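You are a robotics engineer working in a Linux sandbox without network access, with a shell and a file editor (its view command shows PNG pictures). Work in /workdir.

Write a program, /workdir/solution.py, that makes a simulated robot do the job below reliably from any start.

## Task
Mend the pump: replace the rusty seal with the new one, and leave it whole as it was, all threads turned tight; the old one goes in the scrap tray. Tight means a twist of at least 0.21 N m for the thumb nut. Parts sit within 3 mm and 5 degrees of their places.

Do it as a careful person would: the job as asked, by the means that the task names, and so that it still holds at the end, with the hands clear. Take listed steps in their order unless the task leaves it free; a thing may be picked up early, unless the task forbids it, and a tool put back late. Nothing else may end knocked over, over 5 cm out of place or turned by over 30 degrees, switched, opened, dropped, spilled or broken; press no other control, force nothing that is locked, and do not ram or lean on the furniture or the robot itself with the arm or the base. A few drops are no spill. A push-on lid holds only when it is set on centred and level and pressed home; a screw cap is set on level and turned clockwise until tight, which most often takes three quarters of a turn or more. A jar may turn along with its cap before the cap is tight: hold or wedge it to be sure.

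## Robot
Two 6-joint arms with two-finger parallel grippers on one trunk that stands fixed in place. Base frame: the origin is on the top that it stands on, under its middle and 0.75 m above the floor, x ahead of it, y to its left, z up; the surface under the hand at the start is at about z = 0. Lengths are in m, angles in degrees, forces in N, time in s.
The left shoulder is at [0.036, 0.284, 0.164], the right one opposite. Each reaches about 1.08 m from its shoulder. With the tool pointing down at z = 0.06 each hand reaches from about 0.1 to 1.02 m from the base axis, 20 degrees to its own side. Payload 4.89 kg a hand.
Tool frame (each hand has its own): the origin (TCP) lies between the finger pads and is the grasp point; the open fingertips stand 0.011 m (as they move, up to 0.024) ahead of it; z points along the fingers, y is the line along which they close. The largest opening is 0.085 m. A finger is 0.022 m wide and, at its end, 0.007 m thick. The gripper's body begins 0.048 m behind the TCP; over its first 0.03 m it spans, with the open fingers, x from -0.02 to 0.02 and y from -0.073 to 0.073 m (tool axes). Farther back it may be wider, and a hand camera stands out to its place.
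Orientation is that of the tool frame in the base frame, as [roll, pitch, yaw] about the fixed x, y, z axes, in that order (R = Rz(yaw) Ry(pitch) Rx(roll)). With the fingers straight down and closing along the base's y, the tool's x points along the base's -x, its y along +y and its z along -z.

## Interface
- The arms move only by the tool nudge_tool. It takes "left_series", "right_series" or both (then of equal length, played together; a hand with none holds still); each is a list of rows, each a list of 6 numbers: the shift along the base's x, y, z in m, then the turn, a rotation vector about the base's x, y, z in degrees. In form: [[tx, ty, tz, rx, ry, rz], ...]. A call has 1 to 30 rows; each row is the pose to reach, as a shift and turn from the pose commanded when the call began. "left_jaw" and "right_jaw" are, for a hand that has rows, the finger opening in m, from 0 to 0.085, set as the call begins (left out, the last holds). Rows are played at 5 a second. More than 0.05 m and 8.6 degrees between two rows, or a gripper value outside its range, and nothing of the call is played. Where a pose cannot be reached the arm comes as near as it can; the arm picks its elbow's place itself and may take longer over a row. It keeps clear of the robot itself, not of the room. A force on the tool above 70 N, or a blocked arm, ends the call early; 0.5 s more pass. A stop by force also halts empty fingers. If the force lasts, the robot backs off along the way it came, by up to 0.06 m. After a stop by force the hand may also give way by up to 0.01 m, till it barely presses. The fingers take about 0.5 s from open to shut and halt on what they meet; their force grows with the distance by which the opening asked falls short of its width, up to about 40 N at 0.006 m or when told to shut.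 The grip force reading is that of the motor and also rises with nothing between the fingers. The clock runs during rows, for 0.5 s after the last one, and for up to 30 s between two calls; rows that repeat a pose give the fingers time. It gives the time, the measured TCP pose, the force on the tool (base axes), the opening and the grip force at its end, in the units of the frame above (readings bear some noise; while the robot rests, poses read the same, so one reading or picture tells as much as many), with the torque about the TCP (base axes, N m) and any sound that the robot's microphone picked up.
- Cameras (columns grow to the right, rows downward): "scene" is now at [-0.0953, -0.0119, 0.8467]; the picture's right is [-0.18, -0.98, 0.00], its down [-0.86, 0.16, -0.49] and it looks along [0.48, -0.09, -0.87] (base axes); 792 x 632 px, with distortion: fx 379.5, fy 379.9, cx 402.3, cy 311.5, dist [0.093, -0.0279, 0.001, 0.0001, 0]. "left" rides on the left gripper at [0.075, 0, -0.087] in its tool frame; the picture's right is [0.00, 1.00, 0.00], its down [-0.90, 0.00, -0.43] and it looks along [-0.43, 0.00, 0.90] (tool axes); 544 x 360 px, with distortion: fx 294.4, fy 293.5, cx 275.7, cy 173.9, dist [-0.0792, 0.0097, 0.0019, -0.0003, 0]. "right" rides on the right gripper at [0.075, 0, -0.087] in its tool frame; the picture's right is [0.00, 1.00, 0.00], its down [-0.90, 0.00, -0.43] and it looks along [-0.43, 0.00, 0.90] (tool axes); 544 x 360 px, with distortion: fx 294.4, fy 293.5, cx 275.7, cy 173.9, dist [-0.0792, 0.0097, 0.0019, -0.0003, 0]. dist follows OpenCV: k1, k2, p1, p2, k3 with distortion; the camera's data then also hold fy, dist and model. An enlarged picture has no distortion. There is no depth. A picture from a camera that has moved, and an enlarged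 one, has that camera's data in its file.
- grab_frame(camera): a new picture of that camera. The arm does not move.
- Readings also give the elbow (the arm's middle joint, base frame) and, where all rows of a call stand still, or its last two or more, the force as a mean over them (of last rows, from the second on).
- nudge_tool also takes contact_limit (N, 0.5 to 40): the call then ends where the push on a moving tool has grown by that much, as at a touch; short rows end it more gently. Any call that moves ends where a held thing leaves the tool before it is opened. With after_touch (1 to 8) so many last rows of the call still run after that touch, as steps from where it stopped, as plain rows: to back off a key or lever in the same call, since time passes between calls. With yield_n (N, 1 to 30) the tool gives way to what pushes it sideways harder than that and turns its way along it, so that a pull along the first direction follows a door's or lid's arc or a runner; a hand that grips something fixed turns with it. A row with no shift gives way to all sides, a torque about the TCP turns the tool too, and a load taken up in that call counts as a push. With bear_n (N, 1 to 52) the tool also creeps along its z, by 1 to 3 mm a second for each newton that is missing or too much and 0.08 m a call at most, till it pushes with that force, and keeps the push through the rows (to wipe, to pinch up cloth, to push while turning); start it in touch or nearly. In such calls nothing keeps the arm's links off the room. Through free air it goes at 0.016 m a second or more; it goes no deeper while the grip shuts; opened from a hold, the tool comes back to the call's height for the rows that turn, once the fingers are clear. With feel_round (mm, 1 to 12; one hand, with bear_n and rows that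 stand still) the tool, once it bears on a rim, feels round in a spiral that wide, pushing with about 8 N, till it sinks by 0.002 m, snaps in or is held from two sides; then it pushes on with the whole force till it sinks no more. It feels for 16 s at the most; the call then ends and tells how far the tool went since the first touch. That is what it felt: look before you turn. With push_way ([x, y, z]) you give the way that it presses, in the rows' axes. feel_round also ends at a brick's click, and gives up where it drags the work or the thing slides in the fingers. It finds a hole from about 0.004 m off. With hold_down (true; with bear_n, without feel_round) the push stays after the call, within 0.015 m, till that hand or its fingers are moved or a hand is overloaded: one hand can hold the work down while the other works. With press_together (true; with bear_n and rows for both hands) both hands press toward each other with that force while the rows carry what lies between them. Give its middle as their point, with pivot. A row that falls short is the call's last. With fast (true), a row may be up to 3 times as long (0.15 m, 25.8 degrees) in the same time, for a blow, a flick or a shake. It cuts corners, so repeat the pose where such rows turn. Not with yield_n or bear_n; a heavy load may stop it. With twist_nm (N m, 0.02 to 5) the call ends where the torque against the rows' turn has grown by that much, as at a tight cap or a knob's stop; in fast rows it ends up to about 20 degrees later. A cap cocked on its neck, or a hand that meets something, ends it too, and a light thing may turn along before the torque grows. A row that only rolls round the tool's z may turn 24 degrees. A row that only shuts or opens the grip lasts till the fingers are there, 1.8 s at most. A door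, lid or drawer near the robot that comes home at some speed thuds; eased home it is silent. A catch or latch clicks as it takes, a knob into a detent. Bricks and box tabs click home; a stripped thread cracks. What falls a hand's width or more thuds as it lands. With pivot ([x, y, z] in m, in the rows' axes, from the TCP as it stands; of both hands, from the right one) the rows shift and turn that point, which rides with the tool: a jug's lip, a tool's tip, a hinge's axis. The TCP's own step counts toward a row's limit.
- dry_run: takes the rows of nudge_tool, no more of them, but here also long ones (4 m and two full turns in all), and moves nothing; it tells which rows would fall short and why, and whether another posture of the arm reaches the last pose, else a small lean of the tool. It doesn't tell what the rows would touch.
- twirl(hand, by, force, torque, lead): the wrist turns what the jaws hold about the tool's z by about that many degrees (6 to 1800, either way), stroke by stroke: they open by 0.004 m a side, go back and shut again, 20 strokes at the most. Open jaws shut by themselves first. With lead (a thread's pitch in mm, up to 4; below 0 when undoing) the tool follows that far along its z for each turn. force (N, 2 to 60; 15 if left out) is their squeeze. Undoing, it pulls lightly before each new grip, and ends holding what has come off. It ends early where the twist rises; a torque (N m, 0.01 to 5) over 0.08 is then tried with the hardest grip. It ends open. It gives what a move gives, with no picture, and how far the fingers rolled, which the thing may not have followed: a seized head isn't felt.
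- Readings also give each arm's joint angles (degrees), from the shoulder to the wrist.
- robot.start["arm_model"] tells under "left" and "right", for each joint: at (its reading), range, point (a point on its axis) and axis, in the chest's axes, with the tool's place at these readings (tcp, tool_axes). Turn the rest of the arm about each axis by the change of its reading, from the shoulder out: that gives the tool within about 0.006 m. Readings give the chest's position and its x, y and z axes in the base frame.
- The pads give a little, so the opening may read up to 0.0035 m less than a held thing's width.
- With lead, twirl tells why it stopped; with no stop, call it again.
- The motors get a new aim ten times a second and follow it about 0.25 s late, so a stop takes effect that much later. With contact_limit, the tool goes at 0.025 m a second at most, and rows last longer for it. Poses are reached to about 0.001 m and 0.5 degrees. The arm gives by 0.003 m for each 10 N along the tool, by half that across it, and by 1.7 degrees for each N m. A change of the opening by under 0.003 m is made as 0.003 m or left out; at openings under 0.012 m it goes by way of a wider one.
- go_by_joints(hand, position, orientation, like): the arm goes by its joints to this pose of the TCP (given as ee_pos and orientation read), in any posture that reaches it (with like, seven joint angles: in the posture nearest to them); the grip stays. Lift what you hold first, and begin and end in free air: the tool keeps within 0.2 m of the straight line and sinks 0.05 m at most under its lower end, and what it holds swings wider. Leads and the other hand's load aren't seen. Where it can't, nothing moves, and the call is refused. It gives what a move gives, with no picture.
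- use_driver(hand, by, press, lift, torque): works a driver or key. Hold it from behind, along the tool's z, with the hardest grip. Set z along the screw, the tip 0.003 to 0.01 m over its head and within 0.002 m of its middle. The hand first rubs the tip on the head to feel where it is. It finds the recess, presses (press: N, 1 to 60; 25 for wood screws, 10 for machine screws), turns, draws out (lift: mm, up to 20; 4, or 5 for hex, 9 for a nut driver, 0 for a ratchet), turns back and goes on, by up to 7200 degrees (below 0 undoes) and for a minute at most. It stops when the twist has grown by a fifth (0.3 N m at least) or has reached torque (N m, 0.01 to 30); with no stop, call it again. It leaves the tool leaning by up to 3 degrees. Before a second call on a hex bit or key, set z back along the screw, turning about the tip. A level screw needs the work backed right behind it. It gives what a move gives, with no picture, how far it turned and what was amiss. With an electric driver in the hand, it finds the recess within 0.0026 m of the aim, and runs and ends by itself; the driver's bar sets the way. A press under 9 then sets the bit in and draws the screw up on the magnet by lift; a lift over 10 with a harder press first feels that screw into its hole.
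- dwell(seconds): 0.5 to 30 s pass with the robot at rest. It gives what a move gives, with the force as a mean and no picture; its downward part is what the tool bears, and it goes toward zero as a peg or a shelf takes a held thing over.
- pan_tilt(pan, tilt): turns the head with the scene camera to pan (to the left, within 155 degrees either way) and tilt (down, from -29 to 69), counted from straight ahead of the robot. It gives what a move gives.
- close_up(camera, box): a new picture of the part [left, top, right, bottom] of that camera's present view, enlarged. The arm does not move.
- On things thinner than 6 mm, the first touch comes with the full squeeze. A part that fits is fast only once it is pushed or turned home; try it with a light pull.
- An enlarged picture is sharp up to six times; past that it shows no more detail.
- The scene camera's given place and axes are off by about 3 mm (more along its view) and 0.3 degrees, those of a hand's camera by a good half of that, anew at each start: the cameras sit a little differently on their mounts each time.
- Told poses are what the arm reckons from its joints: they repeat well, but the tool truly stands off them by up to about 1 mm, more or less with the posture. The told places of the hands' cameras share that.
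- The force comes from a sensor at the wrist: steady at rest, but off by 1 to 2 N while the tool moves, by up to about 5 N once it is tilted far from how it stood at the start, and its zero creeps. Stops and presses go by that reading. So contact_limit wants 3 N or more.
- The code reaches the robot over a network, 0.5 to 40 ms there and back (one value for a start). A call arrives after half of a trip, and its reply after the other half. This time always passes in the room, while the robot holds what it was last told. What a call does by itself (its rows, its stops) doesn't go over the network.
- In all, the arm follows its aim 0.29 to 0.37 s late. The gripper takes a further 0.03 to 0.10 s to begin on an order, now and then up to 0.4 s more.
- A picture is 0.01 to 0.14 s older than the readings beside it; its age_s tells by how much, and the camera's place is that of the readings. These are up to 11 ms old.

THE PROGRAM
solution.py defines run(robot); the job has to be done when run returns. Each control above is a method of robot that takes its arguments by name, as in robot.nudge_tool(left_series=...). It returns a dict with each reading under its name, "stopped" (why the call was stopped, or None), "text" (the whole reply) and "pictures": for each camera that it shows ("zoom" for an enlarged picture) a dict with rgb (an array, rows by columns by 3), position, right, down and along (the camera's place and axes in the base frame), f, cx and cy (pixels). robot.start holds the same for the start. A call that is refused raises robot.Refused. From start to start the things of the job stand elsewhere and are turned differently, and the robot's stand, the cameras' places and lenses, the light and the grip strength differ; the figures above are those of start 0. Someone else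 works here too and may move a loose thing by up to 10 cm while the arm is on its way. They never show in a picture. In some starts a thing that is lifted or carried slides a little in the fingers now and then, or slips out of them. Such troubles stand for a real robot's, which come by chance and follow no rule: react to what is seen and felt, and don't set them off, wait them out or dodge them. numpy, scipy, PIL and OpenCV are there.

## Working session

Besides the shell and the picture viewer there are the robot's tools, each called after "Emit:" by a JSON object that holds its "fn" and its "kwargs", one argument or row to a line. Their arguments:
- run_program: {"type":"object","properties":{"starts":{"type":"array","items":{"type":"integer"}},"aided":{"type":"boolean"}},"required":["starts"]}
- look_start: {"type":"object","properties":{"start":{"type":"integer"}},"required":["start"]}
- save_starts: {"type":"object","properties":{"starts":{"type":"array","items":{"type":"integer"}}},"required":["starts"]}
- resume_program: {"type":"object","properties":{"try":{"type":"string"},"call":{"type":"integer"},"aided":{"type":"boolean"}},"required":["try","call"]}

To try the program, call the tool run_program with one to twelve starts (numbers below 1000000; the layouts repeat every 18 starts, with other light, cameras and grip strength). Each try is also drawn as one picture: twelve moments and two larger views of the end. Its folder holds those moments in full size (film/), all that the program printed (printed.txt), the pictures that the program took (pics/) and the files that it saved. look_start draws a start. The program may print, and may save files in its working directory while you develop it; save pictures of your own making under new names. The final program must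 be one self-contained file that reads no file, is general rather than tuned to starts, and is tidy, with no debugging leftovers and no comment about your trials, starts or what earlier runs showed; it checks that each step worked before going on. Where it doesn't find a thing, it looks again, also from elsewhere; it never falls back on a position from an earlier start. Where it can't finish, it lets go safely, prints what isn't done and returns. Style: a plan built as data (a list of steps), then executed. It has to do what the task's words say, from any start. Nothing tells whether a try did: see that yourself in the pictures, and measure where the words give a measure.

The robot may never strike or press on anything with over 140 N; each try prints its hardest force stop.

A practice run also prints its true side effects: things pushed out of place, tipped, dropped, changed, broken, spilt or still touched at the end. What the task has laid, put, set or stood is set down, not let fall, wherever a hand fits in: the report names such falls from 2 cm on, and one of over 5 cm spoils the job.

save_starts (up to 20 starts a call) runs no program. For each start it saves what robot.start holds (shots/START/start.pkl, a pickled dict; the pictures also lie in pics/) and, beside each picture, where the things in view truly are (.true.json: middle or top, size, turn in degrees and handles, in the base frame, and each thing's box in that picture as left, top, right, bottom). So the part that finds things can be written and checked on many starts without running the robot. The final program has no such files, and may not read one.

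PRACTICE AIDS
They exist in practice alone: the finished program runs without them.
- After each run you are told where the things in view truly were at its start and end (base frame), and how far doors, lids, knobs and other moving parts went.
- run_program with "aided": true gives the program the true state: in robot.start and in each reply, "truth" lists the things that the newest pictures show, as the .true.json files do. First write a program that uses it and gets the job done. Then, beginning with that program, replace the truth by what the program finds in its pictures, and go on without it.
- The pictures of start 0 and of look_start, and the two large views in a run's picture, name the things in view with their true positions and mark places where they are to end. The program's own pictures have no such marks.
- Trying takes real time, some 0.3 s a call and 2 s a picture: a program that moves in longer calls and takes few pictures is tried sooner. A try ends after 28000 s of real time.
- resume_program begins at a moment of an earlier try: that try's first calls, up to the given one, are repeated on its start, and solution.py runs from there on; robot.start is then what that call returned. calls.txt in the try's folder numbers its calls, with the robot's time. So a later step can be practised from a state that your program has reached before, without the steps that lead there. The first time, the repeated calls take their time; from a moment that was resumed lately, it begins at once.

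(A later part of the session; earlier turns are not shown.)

```bash
cd /workdir; cat dev/p4_bench.py
```

```text
# ---------------------------------------------------------------- the pump and its parts

STUDS = 0.062 * heading(np.array([0.0, 120.0, 240.0]))
STUD_TOP, PITCH, THREAD = 0.1785, 0.00125, 0.0075
TRAY_FLOOR = 0.004
SEATED, RESTING, HELD, LOST = "seated", "resting", "held", "lost"


def at_studs(*ring):
    return [(*(1000 * stud[:2]), *ring) for stud in STUDS]


HOUSING = rings_mm((0, 0, 53.9, 43.4, 147, 154), (0, 0, 53.9, 36.9, 125, 147), (0, 0, 5, 0, 125, 164),
                   *at_studs(10, 0, 140, 154), *at_studs(4, 0, 154, 178.5))
RING_SHIFT = np.array([[1, 0, 0, 0, 0, 0], [0, 1, 0, 0, 0, 0], [0, 0, 0, 0, 1, 1]])
SPOUT = (0, -0.088, 0.12), (0.036, -0.04, 0.152)
MOTOR = rings_mm((0, 0, 53.9, 0, 110, 125), (0, 0, 64, 0, 0, 110))


@dataclass(eq=False)
class Part:
    """A loose part. Its frame has its origin in the middle of its foot, with z along its axis."""
    name: str
    shape: np.ndarray
    colours: tuple          # one for each ring
    seat: Pose              # its place in the pump
    handle: int             # the ring by which it is taken
    tips: float             # how near its foot the fingertips may come
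    symmetry: float = 0.0   # the turn after which it looks the same; 0 if it is round
    threaded: bool = False
    state: str = SEATED
    pose: Pose = None

    @property
    def width(self):
        return 2 * self.shape[self.handle, 2]

    @property
    def jaw(self):
        """The opening with which the fingers come to it and leave it."""
        return self.width + 0.014

    @property
    def radius(self):
        return float((np.hypot(self.shape[:, 0], self.shape[:, 1]) + self.shape[:, 2]).max())

    @property
    def small(self):
        return self.radius < 0.02

    @property
    def height(self):
        return float(self.shape[:, 5].max())

    @property
    def middle(self):
        """The middle of its bulk, in its own frame."""
        return np.average(self.shape[:, 4:].mean(1), weights=self.shape[:, 2] ** 2) * UP

    @property
    def centre(self):
        return self.pose.apply(self.middle)

    def lowest(self, pose):
        return float(pose.apply(outline(self.shape, UP)[0])[:, 2].min())

    def fit(self, views, pose, slack, others=(), **options):
        """Fit its edges to the views. A part with lugs is also tried at the turn at which they show best."""
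        fit = fit_edges(views, self.shape, pose, slack, others, **options)
        if not self.symmetry:
            return fit
        lugs, spins = self.shape[self.shape[:, :2].any(1)], np.arange(-self.symmetry / 2, self.symmetry / 2, 1.5)
        turned = max((fit.pose * standing(np.zeros(3), spin) for spin in spins),
                     key=lambda pose: edge_scores(views, lugs, pose, np.zeros((1, 3)), 0.001, [(self.shape, pose), *others])[0])
        return max(fit, fit_edges(views, self.shape, turned, slack, others, **options), key=lambda fit: fit.share)

    def colour_centre(self, views, place, alike):
        """The point near that place at which the views agree best on its colours, apart from things alike."""
        points = place + ball(0.02 + 0.4 * self.radius, 0.001 + 0.03 * self.radius)
        points, votes = points[points[:, 2] > 0.004], 0.0
        for view in views:
            mask = view.apart_from(alike) * sum(view.mask(colour) for colour in set(self.colours) - {"dark"})
            votes += view.sample(cv2.GaussianBlur(mask, (0, 0), 0.6 * self.radius / view.pixel_size(place)), points[None])[0]
        return points[votes >= 0.9 * votes.max()].mean(0)

    def colour_share(self, views, pose, others):
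        """How much of its surface, as the views show it at that pose, has the right colour."""
        out, right, shown = heading(np.arange(0.0, 360.0, 15.0)), 0.0, 1e-12
        for (x, y, radius, bore, low, high), colour in zip(self.shape, self.colours):
            face, wide = 0.65 * radius + 0.35 * bore, radius - bore
            for r, z, normal in ((radius, (low + high) / 2, (high - low) * out), (face, low, -wide * UP), (face, high, wide * UP)):
                skin = pose.apply(r * out + (x, y, z))
                for view in views if colour != "dark" else []:
                    area = r * np.maximum((normal @ pose.R.T * unit(view.camera.p - skin)).sum(-1), 0)
                    area *= in_sight(view, skin, [(self.shape, pose), *others])
                    right, shown = right + area @ view.sample(view.mask(colour), skin[None])[0], shown + area.sum()
        return float(right / shown)


def make_parts():
    seal = rings_mm((0, 0, 12.65, 6, 0, 4), (0, 0, 12.9, 6, 4, 12))
    nut = rings_mm((0, 0, 9, 4.4, 0, 5), (0, 0, 13.65, 4.4, 5, 15.7))
    cover = rings_mm((0, 0, 53.8, 20, 0, 7), (0, 0, 24.9, 10.95, 7, 25.7), (0, 0, 15.9, 10.95, 25.7, 44),
                     *at_studs(9.95, 4.65, 0, 7))
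    parts = [Part("rusty seal", seal, ("dark", "rust"), standing(0.125 * UP), 1, 0.0035),
             Part("new seal", seal, ("dark", "blue"), standing(0.125 * UP), 1, 0.0035, state=LOST),
             Part("impeller", rings_mm((0, 0, 34.75, 5.65, 0, 2.8), (0, 0, 11.8, 5.65, 2.8, 19.6)),
                  ("brass", "brass"), standing(0.137 * UP), 1, 0.011),
             Part("shaft cap", rings_mm((0, 0, 9.6, 5, 0, 13.8), (0, 0, 5, 0, 10, 13.8)),
                  ("red", "red"), standing(0.157 * UP), 0, 0.003),
             Part("diffuser", rings_mm((0, 0, 40.9, 14, 0, 6.3), (0, 0, 18.8, 14, 6.3, 21.8)),
                  ("white", "white"), standing(0.147 * UP), 1, 0.01),
             Part("cover", cover, ("teal", "teal", "brass") + ("teal",) * 3, standing(0.154 * UP), 2, 0.0295, 120.0)]
    parts += [Part(f"nut {k + 1}", nut, ("brass", "brass"), standing(stud + 0.161 * UP), 1, 0.004, threaded=True)
              for k, stud in enumerate(STUDS)]
    return {part.name: part for part in parts}


# ---------------------------------------------------------------- what is known of the bench

BENCH_BOUNDS = (-0.2, 0.8, -0.7, 0.7)
HANDY = np.array([0.37, -0.1, 0.0])     # around here the right hand moves most freely


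class Bench:
    """Where the things on the bench are, as the pictures have shown it."""

    def __init__(self):
        self.parts = make_parts()
        self.pump = self.tray = self.cells = self.room = None
        self.fixtures, self.backdrop = list(MAST), []

    def bodies(self, but=None):
        """The pump and the parts that are known to rest somewhere, each as (shape, pose)."""
        if self.pump is None:
            return []
        return [(HOUSING, self.pump), (MOTOR, self.pump)] + [
            (part.shape, part.pose) for part in self.parts.values() if part is not but and part.state in (SEATED, RESTING)]

    def obstacles(self):
        solids = self.fixtures + self.backdrop + [solid_rings(*body) for body in self.bodies()]
        if self.pump is not None:
            solids += [solid_box(self.pump, (-0.072, -0.03, 0.04), (0, 0.03, 0.11)),
                       solid_box(self.pump, *SPOUT)]
        return solids + ([solid_tray(self.tray)] if self.tray is not None else [])

    def alike(self, part):
        """The hulls of the known things that could be taken for the part: much on the bench is of brass."""
        if "brass" not in part.colours:
            return []
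        return [self.tray.apply(corners(*TRAY)), self.pump.apply(corners(*SPOUT))] + [
            other.pose.apply(outline(other.shape[np.array(other.colours) == "brass"], UP)[0]) for other in self.parts.values()
            if other is not part and other.state in (SEATED, RESTING) and "brass" in other.colours]

    def place_pump(self, pose):
        self.pump = pose
        for part in self.parts.values():
            if part.state == SEATED:
                part.pose = pose * part.seat

    def find_pump(self, views):
        """Find the pump by its top and its spout and, unless its cover is off, by its inlet and its nuts."""
        chart = Chart(views, BENCH_BOUNDS, 0.004)
        spout = (chart.layer("brass", 0.14), patch(0.005, 0.03, -0.085, -0.06))
        if self.parts["cover"].state in (SEATED, LOST):
            marks = [(chart.layer("teal", 0.161), annulus(0.028, 0.05), 0.3), (*spout, 0.2),
                     (chart.layer("brass", 0.198), annulus(0.011, 0.016), 0.25),
                     (chart.layer("brass", 0.177), STUDS[:, None] + grid(0.012, 0.003), 0.25)]
        else:
            teal = chart.layer("teal", 0.154)
            marks = [(teal, annulus(0.045, 0.053), 0.4), (teal, STUDS[:, None] + annulus(0.005, 0.01), 0.3), (*spout, 0.3)]
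        pose, score = chart.best(marks, np.arange(0.0, 360.0, 4.0))
        if score > 0.5:
            self.place_pump(pose)
        return score > 0.5

    def fit_pump(self, views, slack, reaches, twists=(0.0,), others=(), mount_slack=(0, 0)):
        """Bring the pump's place up to date by its housing, cover and nuts. None unless every view shows it there."""
        outer = [part for part in self.parts.values() if part.state == SEATED and (part.symmetry or part.threaded)]
        shape = np.vstack([HOUSING] + [part.shape + part.seat.p @ RING_SHIFT for part in outer])
        hiding = [body for body in self.bodies()[1:] if all(body[1] is not part.pose for part in outer)] + list(others)
        fit = max((fit_edges(views, shape, self.pump * standing(np.zeros(3), twist), (slack, slack, 0, 0, 0, 1000 * slack),
                             hiding, reaches=reaches, mount_slack=mount_slack) for twist in twists), key=lambda fit: fit.share)
        if fit.worst < 0.33:
            return None
        self.place_pump(fit.pose)
        return fit

    def find_tray(self, views, others=()):
        """Find the tray; where it is known already, only if the views show enough of its surroundings."""
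        chart, self.tray, before = Chart(views, BENCH_BOUNDS, 0.004), None, self.tray
        brass = chart.layer("brass", 0.015, self.obstacles() + list(others))
        rim = patch(-0.08, 0.08, -0.07, 0.07)
        rim = rim[(np.abs(rim[..., :2]) > (0.068, 0.058)).any(-1)]
        pose, score = chart.best([(brass, patch(-0.057, 0.057, -0.047, 0.047), 1), (brass, rim, -1)], np.arange(0.0, 180.0, 4.0))
        self.tray = pose if score > 0.55 else before
        return score > 0.55

    def chart_room(self, views):
        """Chart the bare bench, the wall behind it, and the leaflet and the labelled box that stand before the wall."""
        chart = Chart(views, BENCH_BOUNDS, 0.004)
        bare, white = chart.bare(), chart.layer("white", 0.0)
        self.cells = chart.cells
        self.room = chart.step * cv2.distanceTransform(np.pad(bare, 1).astype(np.uint8), cv2.DIST_L2, 5)[1:-1, 1:-1]
        wall = chart.cells[bare.sum(1) * chart.step > 0.25, 0, 0].max()
        self.backdrop = [lambda P: wall - P[..., 0]]
        bare, edge, beyond = bare.astype(np.float32), patch(0, 0.03, 0, 0.42), patch(0, 0.03, -0.05, 0)
        leaflet, score = chart.best([(white - bare, edge, 1), (bare, edge - (0.03, 0, 0), 1), (bare - white, beyond, 0.3),
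                                     (bare, beyond + (0, 0.05, 0), -0.3)],
                                    np.arange(-60.0, 61.0, 3.0), chart.cells[..., 0] < wall - 0.12)
        if score > 1.3:
            self.backdrop.append(solid_easel(leaflet))
        white = chart.layer("white", 0.045)
        label, score = chart.best([(white, patch(-0.006, 0.006, -0.06, 0.06), 1), (white, patch(0.03, 0.07, -0.08, 0.08), -1),
                                   (1 - bare, patch(-0.06, -0.025, -0.08, 0.08), -1)],
                                  np.arange(-30.0, 31.0, 3.0), np.abs(chart.cells[..., 0] - (wall - 0.14)) < 0.07)
        if score > 0.4:
            self.backdrop.append(solid_box(label, (-0.005, -0.1, 0), (0.105, 0.1, 0.072)))

    def rule_out(self, p):
        self.room = np.minimum(self.room, np.linalg.norm(self.cells - at_height(p, 0), axis=-1) - 0.04)

    def free_spots(self, part, count=16):
        """Places to set a part down, apart from each other, the handiest first."""
        cells = self.cells[::2, ::2][self.room[::2, ::2] > part.radius + 0.03]
        cells = cells[np.min([solid(cells + 0.005 * UP) for solid in self.obstacles()], 0) > part.radius + 0.04]
        spots = []
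        for cell in cells[np.argsort(np.linalg.norm(cells - HANDY, axis=1))]:
            if len(spots) < count and all(gap_xy(cell, spot) > 0.04 for spot in spots):
                spots.append(cell)
        return spots

    def sightings(self, part, views, tried=(), count=3):
        """Untried places, on the bench or in the pump, at which the views show a patch like the part; likeliest first."""
        x, y, _ = self.pump.p
        levels = [(BENCH_BOUNDS, 0.01)] + [((x - 0.08, x + 0.08, y - 0.08, y + 0.08), z) for z in (0.134, 0.15, 0.168, 0.186)]
        found, known, alike = [], self.obstacles(), self.alike(part)
        for bounds, z in levels:
            chart = Chart(views, bounds, 0.003)
            layer = sum(chart.layer(colour, z, known, alike) * (0.35 if colour == "dark" else 1) for colour in set(part.colours))
            scores, _ = chart.match([(layer, grid(0.9 * part.radius, 0.002), 1),
                                     (layer, annulus(part.radius + 0.009, part.radius + 0.02), -1.5)])
            peaks = (scores > 0.12) & (scores == cv2.dilate(scores, np.ones((15, 15))))
            found += [(score, cell + z * UP) for score, cell in zip(scores[peaks], chart.cells[peaks])]
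        best, last = [], self.pump.p if part.pose is None else part.pose.p
        for _, place in sorted(found, key=lambda item: gap_xy(item[1], last) - item[0]):
            if len(best) < count and all(np.linalg.norm(place - other) > 0.025 for other in [*best, *tried]):
                best.append(place)
        return best

    def confirm(self, part, views, pose=None, slack=(0.002, 0.002, 0, 0, 0, 3.0)):
        """Whether the views show the part about at that pose, or else its last one; if so its pose is corrected."""
        others = self.bodies(but=part)
        fit = part.fit(views, pose or part.pose, slack, others, reaches=(3, 2, 1.2, 0.7, 0.5, 0.4))
        if fit.share < 0.35 or part.colour_share(views, fit.pose, others) < max(0.9 - 1.2 * fit.share, 0.05):
            return False
        part.pose = fit.pose
        return True

    def poses_about(self, part, views, centre):
        """Poses in which the part may lie about that centre, each after a measure of how well it agrees with the views."""
        others, blur = self.bodies(but=part), 0.0006 + 0.1 * part.radius
        shifts, starts = ball(3.1 * blur, blur), []
        for R in attitudes(part.symmetry):
            R = R @ turn((part.pose.yaw if part.pose else 0.0) * UP)
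            pose = Pose(centre - R @ part.middle, R)
            if part.lowest(pose) > -3 * blur:
                scores = edge_scores(views, part.shape, pose, shifts, blur, others)
                starts.append((scores.max(), pose.shifted(shifts[scores.argmax()])))
        fits = [fit_edges(views, part.shape, pose, (0.003,) * 3 + (10.0,) * 3, others, reaches=np.geomspace(1500 * blur, 0.5, 8))
                for _, pose in sorted(starts, key=lambda start: -start[0])[:25]]
        return [(sum(fit.counts) * (fit.share + 0.5 * part.colour_share(views, fit.pose, others) - 0.8), fit.pose)
                for fit in fits if part.lowest(fit.pose) > -0.003]

    def make_out(self, part, views, place):
        """Work out how the part lies, if it is near that place, from views on several sides of it."""
        centre, found = part.colour_centre(views, place, self.alike(part)), []
        for _ in range(2):
            found += self.poses_about(part, views, centre)
            if not found:
                return False
            _, pose = max(found, key=lambda item: item[0])
            centre = pose.apply(part.middle)
        if pose.tilt < 5 and abs(pose.p[2]) < 0.002:
            pose = Pose(at_height(pose.p, 0.0), swing(pose.R[:, 2], UP) @ pose.R)
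        return self.confirm(part, views, pose)

    def is_home(self, part):
        """Whether the part was last seen in its place in the pump."""
        error = (self.pump * part.seat).inverse() * part.pose
        twist = abs(wrap(error.yaw, part.symmetry)) if part.symmetry else 0.0
        return gap_xy(error.p, (0, 0)) < 0.0022 and abs(error.p[2]) < 0.0016 and max(error.tilt, twist) < 3.5

    def on_stud(self, nut):
        """Whether the nut is on one of the studs; if so, that stud becomes its own."""
        for other in self.parts.values():
            error = (self.pump * other.seat).inverse() * nut.pose
            if other.threaded and gap_xy(error.p, (0, 0)) < 0.003 and abs(error.p[2]) < 0.012 and error.tilt < 12:
                nut.seat, other.seat = other.seat, nut.seat
                return True
        return False

    def in_tray(self, part):
        return bool((np.abs(self.tray.inverse().apply(part.centre)) < (0.055, 0.045, 0.025)).all())
```

```bash
cd /workdir; sed -n 1,330p dev/p5_job.py
```

```text
# ---------------------------------------------------------------- the work

HOME_YAW = 180.0                        # the camera faces the robot unless there is a reason for another way
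LEAN_RANGE = (-55.0, 35.0)              # how far the tool can lean at the bench, away from its camera and towards it
LOOKOUTS = [(0.25, -0.03, 0.43), (0.2, 0.2, 0.43), (0.3, -0.25, 0.43), (0.42, 0.05, 0.43)]
TWISTS = (0.0, -4.0, 4.0, -8.0, 8.0)    # by so much the pump may be turned from where it is thought to stand
TIGHT = 0.3                             # N m: a nut is tight when it bears this twist from the start of a stroke
TRIES = 8                               # for each step


class Mechanic:
    """Does the steps of the job with the right hand. Each step can be begun again after a mishap."""

    def __init__(self, robot):
        self.left, self.hand = Hand(robot, "left"), Hand(robot, "right")
        self.eye, self.bench = Eye(self.hand), Bench()
        self.held, self.grip = None, None   # the part in the fingers, and its pose in the tool's frame
        self.by_rim = False                 # whether it is a large part that is not held by its handle
        self.misses = []                    # tool poses from which a part could not be taken

    # ---- getting about

    def check(self, stop_expected=False):
        """After a move: is the part still in the fingers, and did the move run to its end?"""
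        if self.held and self.hand.gap < 0.003:
            part = self.let_go(LOST)
            raise Trouble(f"the {part.name} slipped out of the fingers")
        if self.hand.stopped and not stop_expected:
            raise Trouble(f"the arm stopped ({self.hand.stopped})")

    def go(self, goal, **options):
        self.hand.move(goal, **options)
        self.check()
        self.hand.settle()

    def feel(self, goal, force, step=0.002):
        """Go slowly towards the goal until something pushes back with that force; says whether it did."""
        touched = self.hand.move(goal, step=step, rest=0, contact_limit=force)
        self.check(stop_expected=True)
        return bool(touched)

    def room(self, poses, gap, load=None):
        return self.hand.shape.clearance(poses, gap, self.bench.obstacles(), load)

    def route(self, goal, gap):
        """The bends of the lowest clear way to the goal: up, across and down."""
        hand, load = self.hand, None
        if self.held:
            load = np.r_[self.grip.apply(self.held.middle), np.hypot(self.held.radius, self.held.height / 2)][None]
        for need in (0.02, 0.008, 0.0):
            for detour in ([], [hand.shape.rolled(np.array(LOOKOUTS[0]), -UP, 0.0)]):
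                for z in np.arange(max(hand.aim.p[2], goal.p[2]), 0.52, 0.025):
                    bends = [Pose(at_height(pose.p, z), pose.R) for pose in (hand.aim, *detour, goal)]
                    way = bends[:1] + [pose for a, b in zip(bends, bends[1:]) for pose in hand.line(a, b, 0.02)]
                    room = self.room([pose.shifted(-0.01 * UP) for pose in way], gap, load)
                    leaves_tight_place = z > 0.4 and room.min() > max(room[0] - 0.001, -0.03)
                    if (room.min() > need or leaves_tight_place) and hand.reaches(way):
                        return bends + [goal]
        raise NoWay("there is no clear way for the arm")

    def travel(self, goal, jaw=None):
        for bend in self.route(goal, max(self.hand.gap, jaw or 0)):
            if np.abs(self.hand.row(bend) * (1000, 1000, 1000, 1, 1, 1)).max() > 0.5:
                self.go(bend, jaw=jaw if bend is goal else None)
        if jaw is not None and abs(self.hand.gap - jaw) > 0.002:
            self.hand.set_jaw(jaw)

    def choose(self, options, gap, away):
        """Of (cost, tool pose) options, the cheapest that the arm can come down to by way of away(pose).

        Little room on the way adds to the cost.
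        """
        queue = [(cost, k, pose, None) for k, (cost, pose) in enumerate(options)
                 if abs(self.hand.shape.roll(pose)) < ROLL_LIMIT - 5]
        heapq.heapify(queue)
        while queue:
            cost, k, pose, way = heapq.heappop(queue)
            if way is None:
                way = [away(pose).shifted(z * UP) for z in (0.2, 0.15, 0.1, 0.05, 0)] + self.hand.line(away(pose), pose, 0.02)
                room = self.room(way, gap).min()
                if room > 0.006:
                    heapq.heappush(queue, (cost + 400 * max(0.02 - room, 0), k, pose, way))
            elif self.hand.reaches(way):
                return pose
        raise NoWay("the hand cannot get there")

    # ---- looking

    def look_from(self, poses, centre=None, radius=None):
        """Pictures from those of the poses that the arm can get to."""
        views = []
        for pose in poses:
            if self.room([pose], WIDE)[0] > 0.01 and self.hand.reaches([pose]):
                with contextlib.suppress(NoWay):
                    self.travel(pose, jaw=None if self.held else WIDE)
                    views.append(self.eye.look(centre, radius))
        return views

    def poses_around(self, p, yaws=(20, 110, 200, 290)):
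        """Upright poses at p with the camera facing those ways, in the order that suits the wrist."""
        shape, p = self.hand.shape, np.array(p, float)
        rolls = sorted(np.clip(shape.roll(Pose(p, tool_down(yaw))), -ROLL_LIMIT, ROLL_LIMIT) for yaw in yaws)
        if self.hand.roll > (rolls[0] + rolls[-1]) / 2:
            rolls.reverse()
        return [shape.rolled(p, -UP, roll) for roll in rolls]

    def look_at_pump(self, height, yaws):
        p = self.bench.pump.p
        return self.look_from(self.poses_around(p + height * UP, yaws), p + 0.16 * UP, 0.075)

    def look_for_pump(self):
        """The pump does not show where it stood: look for it from higher up."""
        bench, before = self.bench, self.bench.pump
        views = self.look_from(self.poses_around(at_height(before.p, LOOKOUTS[0][2])))
        if bench.find_pump(views):
            bench.fit_pump(views, 0.004, (8, 6, 4, 3, 2))
            if bench.fit_pump(self.look_at_pump(0.25, (60, 180, 300)), 0.003, (5, 4, 2, 1.2, 0.7, 0.5, 0.4), TWISTS):
                return
        bench.place_pump(before)

    def check_pump(self, part=None, height=0.225):
        """Look into the pump from two sides to bring its place up to date, and to see that a part just fitted sits right."""
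        bench, facing = self.bench, HOME_YAW
        if part:
            part.state, part.pose = SEATED, bench.pump * part.seat
            facing = azimuth(part.pose.p - bench.pump.p) if part.seat.p[:2].any() else facing
        views = self.look_at_pump(height, (facing - 65, facing + 65))
        found = bench.fit_pump(views, 0.002, (4, 2, 1.2, 0.7, 0.5, 0.4), TWISTS)
        if part and not (found and bench.confirm(part, views, slack=(0.001, 0.001, 0.002, 2.0, 2.0, 1.0)) and bench.is_home(part)):
            part.state = LOST
            raise Trouble(f"the {part.name} does not sit in its place")
        if not found:
            self.look_for_pump()
        bench.place_pump(bench.pump)

    def take_stock(self):
        """After a mishap the pump may have shifted."""
        if self.bench.pump and not self.held:
            self.check_pump(height=0.26)

    def examine(self, part, place):
        """Look at that place from three sides to see whether the part is there and how it lies."""
        views = []
        for side in (180.0, 300.0, 60.0):
            options = [(abs(aside) / 5 + abs(lean - 20) / 4 + 80 * back, Pose(place, tool_down(side + aside, lean)).backed(back))
                       for aside in (0, -25, 25, -50, 50) for lean in (20, 0, -15) for back in (0.11, 0.17, 0.24, 0.31)]
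            with contextlib.suppress(NoWay):
                pose = self.choose(options, WIDE, lambda pose: pose.shifted(0.01 * UP))
                views += self.look_from([pose], place, part.radius + 0.03)
        return len(views) > 1 and self.bench.make_out(part, views, place)

    def search(self, part):
        """Find a part: first around the place where it was last seen, then all over the bench."""
        stations, tried = list(LOOKOUTS), []
        if part.pose is not None:
            stations.insert(0, at_height(part.pose.p, 0.3))
        for station in stations:
            for place in self.bench.sightings(part, self.look_from(self.poses_around(station)), tried):
                if self.examine(part, place):
                    part.state = RESTING
                    return
                tried.append(place)
        raise Trouble(f"the {part.name} was not found")

    def sits(self, part):
        """Whether the part is in its place in the pump; a lost one is looked for first."""
        if part.state == LOST:
            self.search(part)
            if self.bench.is_home(part):
                part.state = SEATED
        return part.state == SEATED

    def check_grip(self):
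        """Look at the part in the fingers and note how it sits; returns the view, and whether that is known exactly."""
        part, tool = self.held, self.hand.pose
        view = self.eye.look((tool * self.grip).apply(part.middle + 0.01 * UP), max(part.radius, 0.05) + 0.015)
        pose, axes = view.tool * self.grip, view.tool.R
        steady = part.fit([view], pose, (0.0003, 0.0002, 0.0002, 0.2, 0.4, 0.4), axes=axes, reaches=(1.2, 0.7, 0.5, 0.4))
        shifts = grid(0.009, 0.001, axes[:, 0], axes[:, 2])
        best = shifts[np.argmax(edge_scores([view], part.shape, pose, shifts, 0.001))]
        free = part.fit([view], pose.shifted(best), (0.002, 0.0003, 0.002, 0.3, 2.0, 1.0), axes=axes)
        # One view tells a shift across the line of sight far better than one along it, above all for a small part.
        before, now = pose.apply(part.middle), free.pose.apply(part.middle)
        across = np.linalg.norm(np.cross(now - before, unit(before - view.camera.p)))
        slid = free.share > steady.share + (0.05 if across > 0.001 else 0.22)
        self.grip = view.tool.inverse() * (free if slid else steady).pose
        return view, max(free.share, steady.share) > 0.45 and not (slid and part.small)

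    # ---- taking and leaving

    def pinches(self, part):
        """Kinds of pinch, the best first, each as (span, opening, lines); a line is (point, across, ahead, depth).

        Held by its handle a part can be set down upright. In a tight place, or upside down, its faces or its rim must do.
        """
        axis, (radius, _, low, high), handle = part.pose.R[:, 2], part.shape[0, 2:], part.shape[part.handle, 4:].mean()
        outwards = azimuth(part.centre - self.bench.pump.p) if 0.01 < gap_xy(part.centre, self.bench.pump.p) < 0.05 else HOME_YAW
        level = unit(np.cross(UP if 10 < part.pose.tilt < 170 else heading(outwards), axis))
        around = [turn(clock * axis) @ level for clock in np.arange(0.0, 360.0, 15.0)]
        middle, plate, depth = part.pose.apply(part.height / 2 * UP), part.pose.apply((low + high) / 2 * UP), handle - part.tips
        yield part.width, part.jaw, [(part.pose.apply(handle * UP), across, -axis, depth) for across in around]
        if part.small:
            yield part.height, part.jaw, [(middle, across, np.cross(level, axis), depth) for across in (axis, -axis)]
        elif 2 * radius < WIDE:
            yield 2 * radius, WIDE, [(plate, across, -axis, 0.007) for across in around]
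        else:
            yield high - low, WIDE, [(plate + (radius - 0.008) * out, across, -out, 0.007) for out in around for across in (axis, -axis)]

    def grasps(self, part, span, lines):
        """Ways to take the part along those lines, as (cost, tool pose); ways like one that has failed cost more."""
        floor = part.lowest(part.pose) + 0.002
        for (point, y, ahead, most), pitch in itertools.product(lines, np.arange(-170.0, 181.0, 10.0)):
            z = turn(pitch * y) @ ahead
            x = np.cross(y, z)
            if z[2] > (-0.55 if part.small else -0.3) or abs(y[2]) > (0.65 if part.small else 0.8):
                continue
            tilt_left = abs(pitch + np.clip(-pitch, *LEAN_RANGE))
            misses = sum(gap_xy(point, miss.p) < 0.035 and x @ miss.R[:, 0] > 0.75 for miss in self.misses)
            cost = tilt_left + 0.4 * abs(pitch) + 0.01 * abs(wrap(azimuth(x) - HOME_YAW)) + 50 * misses
            for aside in (0.0, -0.007, 0.007):
                depth = min(most, (point[2] - floor + aside * x[2] - 0.011 * abs(x[2])) / -z[2])
                if depth > -0.002:
                    yield cost + 10000 * abs(aside), Pose(point + aside * x, np.stack([x, y, z], 1)).backed(tip_reach(span) - depth)

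    def best_grasp(self, part):
        """The tool's pose and opening for taking the part, and the part's span between the fingers."""
        for span, opening, lines in self.pinches(part):
            options = list(self.grasps(part, span, lines))
            for jaw in (opening, min(span + 0.005, WIDE)):
                with contextlib.suppress(NoWay):
                    return self.choose(options, jaw, lambda pose: pose.backed(0.1)), jaw, span
        self.drag_out(part)
        raise Trouble(f"the fingers could not get about the {part.name}")

    def drag_out(self, part, length=0.04):
        """Press the shut fingers on a part and draw it out to where there is more room."""
        part.state = LOST
        solids = self.bench.obstacles()
        heights = part.pose.apply(outline(part.shape, UP)[0])[:, 2]
        top, waist = at_height(part.centre, heights.max()), at_height(part.centre, heights.min() + 0.02)

        def room(way, *distances):
            return np.min([solid(waist + np.outer(distances, way)) for solid in solids])

        ways = [way for way in heading(np.arange(0.0, 360.0, 20.0)) if room(way, 0.005, 0.015, 0.03) > room(way, 0.0) - 0.002]
        for way in sorted(ways, key=lambda way: -room(way, length) - room(way, length / 4)):
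            end = top + (length + 0.005) * way
            options = [(abs(lean) + 0.01 * abs(yaw), Pose(end, tool_down(HOME_YAW + yaw, lean)).backed(tip_reach(0.0)))
                       for yaw in np.arange(-180.0, 180.0, 20.0) for lean in (0, -15, 15, -30, 30, -45)]
            with contextlib.suppress(NoWay):
                start = self.choose(options, 0.0, lambda pose: pose.shifted(-length * way)).shifted(-length * way)
                self.travel(start.shifted(0.02 * UP), jaw=0.0)
                if self.feel(start.shifted(part.centre - top), 3):
                    self.feel(self.hand.aim.shifted(-0.0015 * UP), 8)
                    self.feel(self.hand.aim.shifted(length * way), 12, step=0.004)
                self.go(self.hand.aim.shifted(0.06 * UP), step=0.015)
                return

    def close_in(self, part, grasp, jaw):
        """Bring the open fingers about the part, looking on the way whether it is still there."""
        hold = part.pose.inverse() * grasp
        self.travel(grasp.backed(0.1), jaw=jaw)
        for back in (0.1, 0.04, 0.0):
            goal = (part.pose * hold).backed(back)
            if back == 0.04:
                self.go(goal)
            blocked_way = back == 0 and self.feel(goal, 6, step=0.004)
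            if blocked_way or not self.bench.confirm(part, [self.eye.look(part.centre, part.radius + 0.015)]):
                self.back_off(part, grasp, "is not where it was")
        if np.linalg.norm((part.pose * hold).p - self.hand.aim.p) > 0.001:
            self.go(part.pose * hold)

    def grasp(self, part):
        """Shut the fingers on the part and note how it sits in them."""
        pose, jaw, span = self.best_grasp(part)
        self.close_in(part, pose, jaw)
        self.hand.set_jaw(0.0)
        view = self.eye.look(part.centre, part.radius + 0.015)
        if not self.bench.confirm(part, [view]) or abs(self.hand.gap + 0.001 - span) > 0.004:
            self.hand.set_jaw(jaw)
            self.back_off(part, self.hand.aim, "did not come between the fingers")
        self.hold(part, view.tool.inverse() * part.pose, by_rim=span != part.width and not part.small)

    def hold(self, part, grip, by_rim=False):
        self.held, self.grip, self.by_rim, part.state = part, grip, by_rim, HELD

    @property
    def opening(self):
        """The opening that sets the held part free."""
        return WIDE if self.by_rim else self.held.jaw

    def back_off(self, part, grasp, reason):
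        part.state = LOST
        self.misses.append(grasp)
        self.go(grasp.backed(0.1))
        raise Trouble(f"the {part.name} {reason}")

    def let_go(self, state):
        part, self.held = self.held, None
        part.pose, part.state = self.hand.pose * self.grip, state
        return part

    def release(self, state):
        """Open the fingers and raise the hand; from a rim they are first drawn back."""
        jaw, part = self.opening, self.let_go(state)
        self.hand.set_jaw(jaw)
        if self.by_rim:
            self.feel(self.hand.aim.backed(0.02), 5, step=0.005)
        self.go(self.hand.aim.shifted(0.06 * UP), step=0.015)
        return part

    def lift(self):
        """Lift the held part; in the pump it is drawn straight up, off the shaft or the studs."""
        aim = self.hand.aim
        if self.feel(aim.shifted(0.05 * UP) if aim.p[2] > HOUSING[:, 4].min() else aim.backed(0.05), 15, step=0.005):
            raise Trouble(f"the {self.release(LOST).name} is stuck")

    def take(self, part):
        """Get the part into the fingers and off its support."""
        if self.held is not part:
            if part.state == LOST:
                self.search(part)
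            self.grasp(part)
            self.lift()

    def take_square(self, part):
        """Take the part from straight above; one that lies or is badly placed is first stood on a free spot."""
        for _ in range(6):
```

```bash
cd /workdir; sed -n 330,650p dev/p5_job.py
```

```text
        for _ in range(6):
            self.take(part)
            if self.grip.tilt > 175 and not self.by_rim:
                return
            self.set_down(self.bench.free_spots(part))
        raise Trouble(f"the {part.name} could not be stood upright")

    def stances(self):
        """Tool poses that hold the part down on the origin, each after the tilt that it is left with."""
        part, axis, balls = self.held, self.grip.R[:, 2], gripper_balls(self.opening)
        hinge = np.array([1.0, 0, 0] if self.by_rim and abs(axis[1]) > 0.7 else [0, 1.0, 0])
        upright = np.degrees(np.arctan2(np.cross(UP, axis) @ hinge, -axis[2]))
        for lean in np.arange(-70.0, 70.0, 10.0) + upright % 10:
            tool = Pose(np.zeros(3), tool_down(HOME_YAW) @ turn(lean * hinge))
            pose, undersides = tool * self.grip, tool.apply(balls[:, :3])[:, 2] - balls[:, 3]
            lowest = min(part.lowest(pose), undersides.min() - 0.0015)
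            if undersides[balls[:, 3] > 0.015].min() > lowest + 0.012:
                yield pose.tilt + 0.2 * abs(lean), tool.shifted(-at_height(pose.apply(part.middle), lowest))

    def set_down(self, spots):
        """Set the held part down on the first of the spots that suits, as nearly upright as the hand can."""
        part, hand = self.held, self.hand
        options = [(0.5 * tilt + 0.5 * k + 0.02 * abs(yaw), standing(spot, yaw) * tool)
                   for tilt, tool in sorted(self.stances(), key=lambda stance: stance[0])[:7]
                   for k, spot in enumerate(spots) for yaw in np.arange(-180.0, 180.0, 20.0)]
        goal = self.choose(options, self.opening, lambda pose: pose.shifted(0.05 * UP))
        self.travel(goal.shifted(0.05 * UP))
        before = self.grip
        self.check_grip()
        goal = goal.shifted(max((goal * before).p[2] - (goal * self.grip).p[2], 0) * UP)
        if self.feel(goal.shifted(0.01 * UP), 5, step=0.005):
            self.go(goal.shifted(0.06 * UP))
            self.bench.rule_out(hand.pose.p)
            raise Trouble(f"something is in the way of the {part.name}")
        self.feel(goal.shifted(-0.012 * UP), 4)
        self.release(RESTING)
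        upright = part.pose.tilt < 30
        part.pose = Pose(at_height(part.centre, spots[0][2]), swing(part.pose.R[:, 2], UP) @ part.pose.R)
        if not (upright and self.bench.confirm(part, [self.eye.look(part.centre, part.radius + 0.015)])
                or self.examine(part, part.centre)):
            part.state = LOST

    def sinks(self, height, **search):
        """Bear on the held part for as long as it gives way; says whether the tool has come down to that height."""
        hand, before = self.hand, np.inf
        while height < hand.pose.p[2] < before - 0.001:
            before = hand.pose.p[2]
            hand.bear(8, **search)
            self.check(stop_expected=True)
            search = {}
        return hand.pose.p[2] <= height

    def insert(self, part, rise=0.0, slack=0.002):
        """Lower the held part into its place, till it rests within the slack of that much above it."""
        hand, bench = self.hand, self.bench

        def tool_at(spin):
            return (bench.pump * part.seat * standing(rise * UP, spin)) * self.grip.inverse()

        spins = np.arange(-180.0, 180.0, 15.0) if not part.symmetry else np.array([0.0, -1, 1]) * part.symmetry
        clear = (STUD_TOP + 0.006 - part.seat.p[2] - rise) * UP
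        hover = clear + 0.022 * UP
        options = [(0.02 * abs(spin), tool_at(spin)) for spin in spins]
        chosen = self.choose(options, part.jaw, lambda pose: pose.shifted(hover))
        spin = next(spin for spin, (_, pose) in zip(spins, options) if pose is chosen)
        self.travel(tool_at(spin).shifted(hover))
        for _ in range(3):
            view, exact = self.check_grip()
            if not exact:
                break
            bench.fit_pump([view], 0.0003, (1.2, 0.7, 0.5, 0.4), others=[(part.shape, view.tool * self.grip)])
            goal = tool_at(spin)
            self.go(goal.shifted(clear), step=0.012)
            self.feel(goal.shifted(-0.008 * UP), 8)
            if self.sinks(goal.p[2] + slack) or self.sinks(goal.p[2] + slack, feel_round=3):
                return
            self.go(hand.aim.shifted((goal.p + hover - hand.aim.p)[2] * UP), step=0.01)
        self.set_down(bench.free_spots(part))
        raise Trouble(f"the {part.name} did not go into its place")

    def over_stud(self, nut, roll):
        """The tool's pose for turning a nut where it now sits on its stud."""
        stud = (self.bench.pump * nut.seat).p
        return self.hand.shape.rolled(at_height(stud, nut.pose.p[2] + nut.tips + tip_reach(nut.width)), -UP, roll)

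    def stroke(self, nut, angle, **options):
        """Grip the nut and turn it clockwise by that angle, following its thread; returns how far it went."""
        roll, lead = self.hand.roll, PITCH if angle < 0 or nut.pose.p[2] > nut.seat.p[2] else 0.0
        self.hand.spin(angle, 0.0, lead, **options)
        nut.pose = nut.pose.shifted(-lead * (self.hand.roll - roll) / 360 * UP)
        return self.hand.roll - roll

    # ---- the steps of the plan

    def clear_view(self):
        """Swing the idle left arm aside."""
        self.left.move(self.left.shape.rolled(np.array([0.2, 0.9, 0.45]), -UP, 60.0))
        self.bench.fixtures += self.left.shape.solids(self.left.pose, self.left.gap)

    def survey(self):
        """Find the pump, the tray and the new seal, and true the camera's seat against the pump."""
        bench, views = self.bench, []
        self.eye.mount = Pose(np.zeros(3))
        for lookout in LOOKOUTS:
            views += self.look_from(self.poses_around(lookout))
            if views:
                self.eye.balance(views)
                if bench.find_pump(views) and bench.find_tray(views):
                    break
        else:
            raise Trouble("the pump or the scrap tray was not found")
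        bench.chart_room(views)
        bench.fit_pump(views, 0.004, (8, 6, 4, 3, 2))
        close = self.look_at_pump(0.3, (0, 120, 240)) + self.look_at_pump(0.225, (60, 180, 300))
        for reaches in ((5, 4, 3, 2, 1.2), (2, 1.2, 0.7, 0.5, 0.4)):
            fit = bench.fit_pump(close + views, 0.003, reaches, mount_slack=(0.002, 0.2))
            if not fit:
                raise Trouble("the pump could not be made out")
            self.eye.mount = self.eye.mount * fit.mount
            bench.fit_pump(close, 0.002, (4, 2, 1.2, 0.7, 0.5, 0.4), TWISTS)
        seal = bench.parts["new seal"]
        if any(bench.confirm(seal, views, standing(at_height(place, 0.0))) for place in bench.sightings(seal, views)):
            seal.state = RESTING
        else:
            self.search(seal)

    def unscrew(self, nut):
        hand = self.hand
        if nut.state == LOST:
            self.search(nut)
        if self.held is not nut and self.bench.on_stud(nut):
            self.close_in(nut, self.over_stud(nut, ROLL_LIMIT), nut.jaw)
            nut.state, top = RESTING, nut.seat.p[2] + THREAD
            for _ in range(12):
                self.stroke(nut, -ROLL_LIMIT - hand.roll)
                if nut.pose.p[2] > top - 0.0008 and self.comes_off():
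                    break
                hand.set_jaw(nut.width + 0.009)
                hand.spin(ROLL_LIMIT - hand.roll, None)
            else:
                raise Trouble(f"{nut.name} does not come off")
            self.hold(nut, hand.aim.inverse() * standing(hand.aim.p - (nut.tips + tip_reach(nut.width)) * UP))
            self.lift()
        self.lay_aside(nut)

    def comes_off(self, pull=0.0024):
        """Pull lightly at what is in the fingers; if it stays fast the hand goes back."""
        hand = self.hand
        hand.play([np.zeros(6)] * 2)
        start, height = hand.aim, hand.pose.p[2]
        hand.move(start.shifted(pull * UP), rest=2)
        if hand.pose.p[2] > height + 0.0006:
            return True
        hand.move(start, rest=0)
        return False

    def lay_aside(self, part):
        self.take(part)
        self.set_down(self.bench.free_spots(part))
        self.check_pump()

    def pull_off(self, cap):
        hand = self.hand
        if self.sits(cap):
            self.grasp(cap)
            start, force = hand.aim, hand.force[2]
            for pull in np.arange(0.003, 0.0161, 0.001):
                hand.move(start.shifted(pull * UP), rest=2)
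                self.check()
                if force - hand.force[2] < 4 or hand.pose.p[2] > start.p[2] + 0.003:
                    break
            if force - hand.force[2] >= 4:
                self.go(start, step=0.002)
                self.release(SEATED)
                raise Trouble("the shaft cap does not come off")
            self.lift()
        self.lay_aside(cap)

    def look_for_tray(self):
        """Bring the tray's place up to date; returns the views that show it."""
        for station in (at_height(self.bench.tray.p, 0.3), *LOOKOUTS):
            views = self.look_from(self.poses_around(station, (HOME_YAW - 90, HOME_YAW, HOME_YAW + 90)))
            if self.bench.find_tray(views):
                return views
        raise Trouble("the scrap tray was not found")

    def in_scrap(self, seal):
        views = self.look_for_tray()
        if seal.state == LOST or seal.state == RESTING and not self.bench.confirm(seal, views):
            seal.state = LOST
            self.search(seal)
        return seal.state == RESTING and self.bench.in_tray(seal)

    def scrap(self, seal):
        if self.in_scrap(seal):
            return
        self.take(seal)
        spots = np.array(sorted(grid(0.023, 0.015), key=np.linalg.norm)) + TRAY_FLOOR * UP
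        self.set_down(list(self.bench.tray.apply(spots)))
        if not self.in_scrap(seal):
            raise Trouble("the rusty seal is not in the tray")
        self.check_pump()

    def fit(self, part):
        if self.sits(part):
            return
        self.take_square(part)
        self.insert(part)
        self.release(LOST)
        self.check_pump(part)

    def press_on(self, cap):
        """Slip the cap on the shaft, press it home with the shut fingers and try it with a light pull."""
        if not self.sits(cap):
            self.take_square(cap)
            self.insert(cap, slack=0.0035)
            self.release(LOST)
        top = self.best_grasp(cap)[0].backed(cap.height - cap.tips)
        self.travel(top.backed(0.015), jaw=0.0)
        self.feel(top.backed(-0.025), 40)
        self.go(top.backed(0.03))
        self.check_pump(cap)
        self.grasp(cap)
        loose = self.comes_off(0.002)
        self.release(SEATED)
        if loose:
            raise Trouble("the shaft cap does not hold")

    def screw_on(self, nut):
        hand = self.hand
        if nut.state == LOST:
            self.search(nut)
        if self.held is nut or not self.bench.on_stud(nut):
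            self.take_square(nut)
            self.insert(nut, rise=THREAD, slack=0.003)
            self.release(RESTING)
            nut.pose = self.bench.pump * nut.seat.shifted(THREAD * UP)
        self.close_in(nut, self.over_stud(nut, -ROLL_LIMIT), nut.jaw)
        nut.state = RESTING
        for _ in range(14):
            if nut.pose.p[2] > nut.seat.p[2] + 0.0016:
                turned = self.stroke(nut, ROLL_LIMIT - hand.roll, twist_nm=TIGHT)
            else:
                turned = self.stroke(nut, min(ROLL_LIMIT - hand.roll, 280), rate=10.0, twist_nm=TIGHT)
            tight = "torque" in (hand.stopped or "") and turned < 45
            hand.set_jaw(nut.width + 0.009)
            if tight:
                break
            hand.spin(-ROLL_LIMIT - hand.roll, None)
        self.go(hand.aim.backed(0.05), step=0.015)
        if tight and nut.pose.p[2] > nut.seat.p[2] + 0.002:
            self.unscrew(nut)
            raise Trouble(f"{nut.name} bound on its thread and was taken off again")
        self.check_pump(nut)
        if not tight:
            nut.state = RESTING
            raise Trouble(f"{nut.name} does not get tight")

    def withdraw(self):
        self.travel(self.hand.shape.rolled(np.array([0.35, -0.2, 0.43]), -UP, 0.0), jaw=WIDE)

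    def lower(self):
        """Set the held part down on whatever is under the hand."""
        self.feel(Pose(at_height(self.hand.aim.p, 0.0), self.hand.aim.R), 4, step=0.005)
        self.release(LOST)

    def give_up(self):
        """Set down what is held and get the hand clear."""
        for action in (lambda: self.held and self.set_down(self.bench.free_spots(self.held)),
                       lambda: self.held and self.lower(),
                       lambda: self.held or self.withdraw()):
            with contextlib.suppress(Trouble, self.hand.robot.Refused):
                action()


def make_plan(mechanic):
    """The job as a list of steps, each as (what it does, action, parts it handles)."""
    part = mechanic.bench.parts
    nuts = [part[f"nut {k}"] for k in (1, 2, 3)]
    return [("swing the left arm aside", mechanic.clear_view, []),
            ("find the pump and the scrap tray", mechanic.survey, []),
            *[(f"unscrew {nut.name}", mechanic.unscrew, [nut]) for nut in nuts],
            ("take off the cover", mechanic.lay_aside, [part["cover"]]),
            ("take out the diffuser", mechanic.lay_aside, [part["diffuser"]]),
            ("pull off the shaft cap", mechanic.pull_off, [part["shaft cap"]]),
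            ("take out the impeller", mechanic.lay_aside, [part["impeller"]]),
            ("put the rusty seal in the scrap tray", mechanic.scrap, [part["rusty seal"]]),
            ("fit the new seal", mechanic.fit, [part["new seal"]]),
            ("fit the impeller", mechanic.fit, [part["impeller"]]),
            ("press on the shaft cap", mechanic.press_on, [part["shaft cap"]]),
            ("fit the diffuser", mechanic.fit, [part["diffuser"]]),
            ("fit the cover", mechanic.fit, [part["cover"]]),
            *[(f"screw {nut.name} tight", mechanic.screw_on, [nut]) for nut in nuts],
            ("see that the rusty seal still lies in the tray", mechanic.scrap, [part["rusty seal"]]),
            ("draw the hand clear", mechanic.withdraw, [])]


def run(robot):
    mechanic = Mechanic(robot)
    plan = make_plan(mechanic)
    for number, (task, action, parts) in enumerate(plan):
        for attempt in range(TRIES):
            try:
                if attempt:
                    mechanic.take_stock()
                action(*parts)
                break
            except (Trouble, robot.Refused) as trouble:
                print(f"{task}: {trouble}")
        else:
            mechanic.give_up()
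            print("Not done: " + "; ".join(step[0] for step in plan[number:]) + ".")
            return
    print("The pump is mended.")
```

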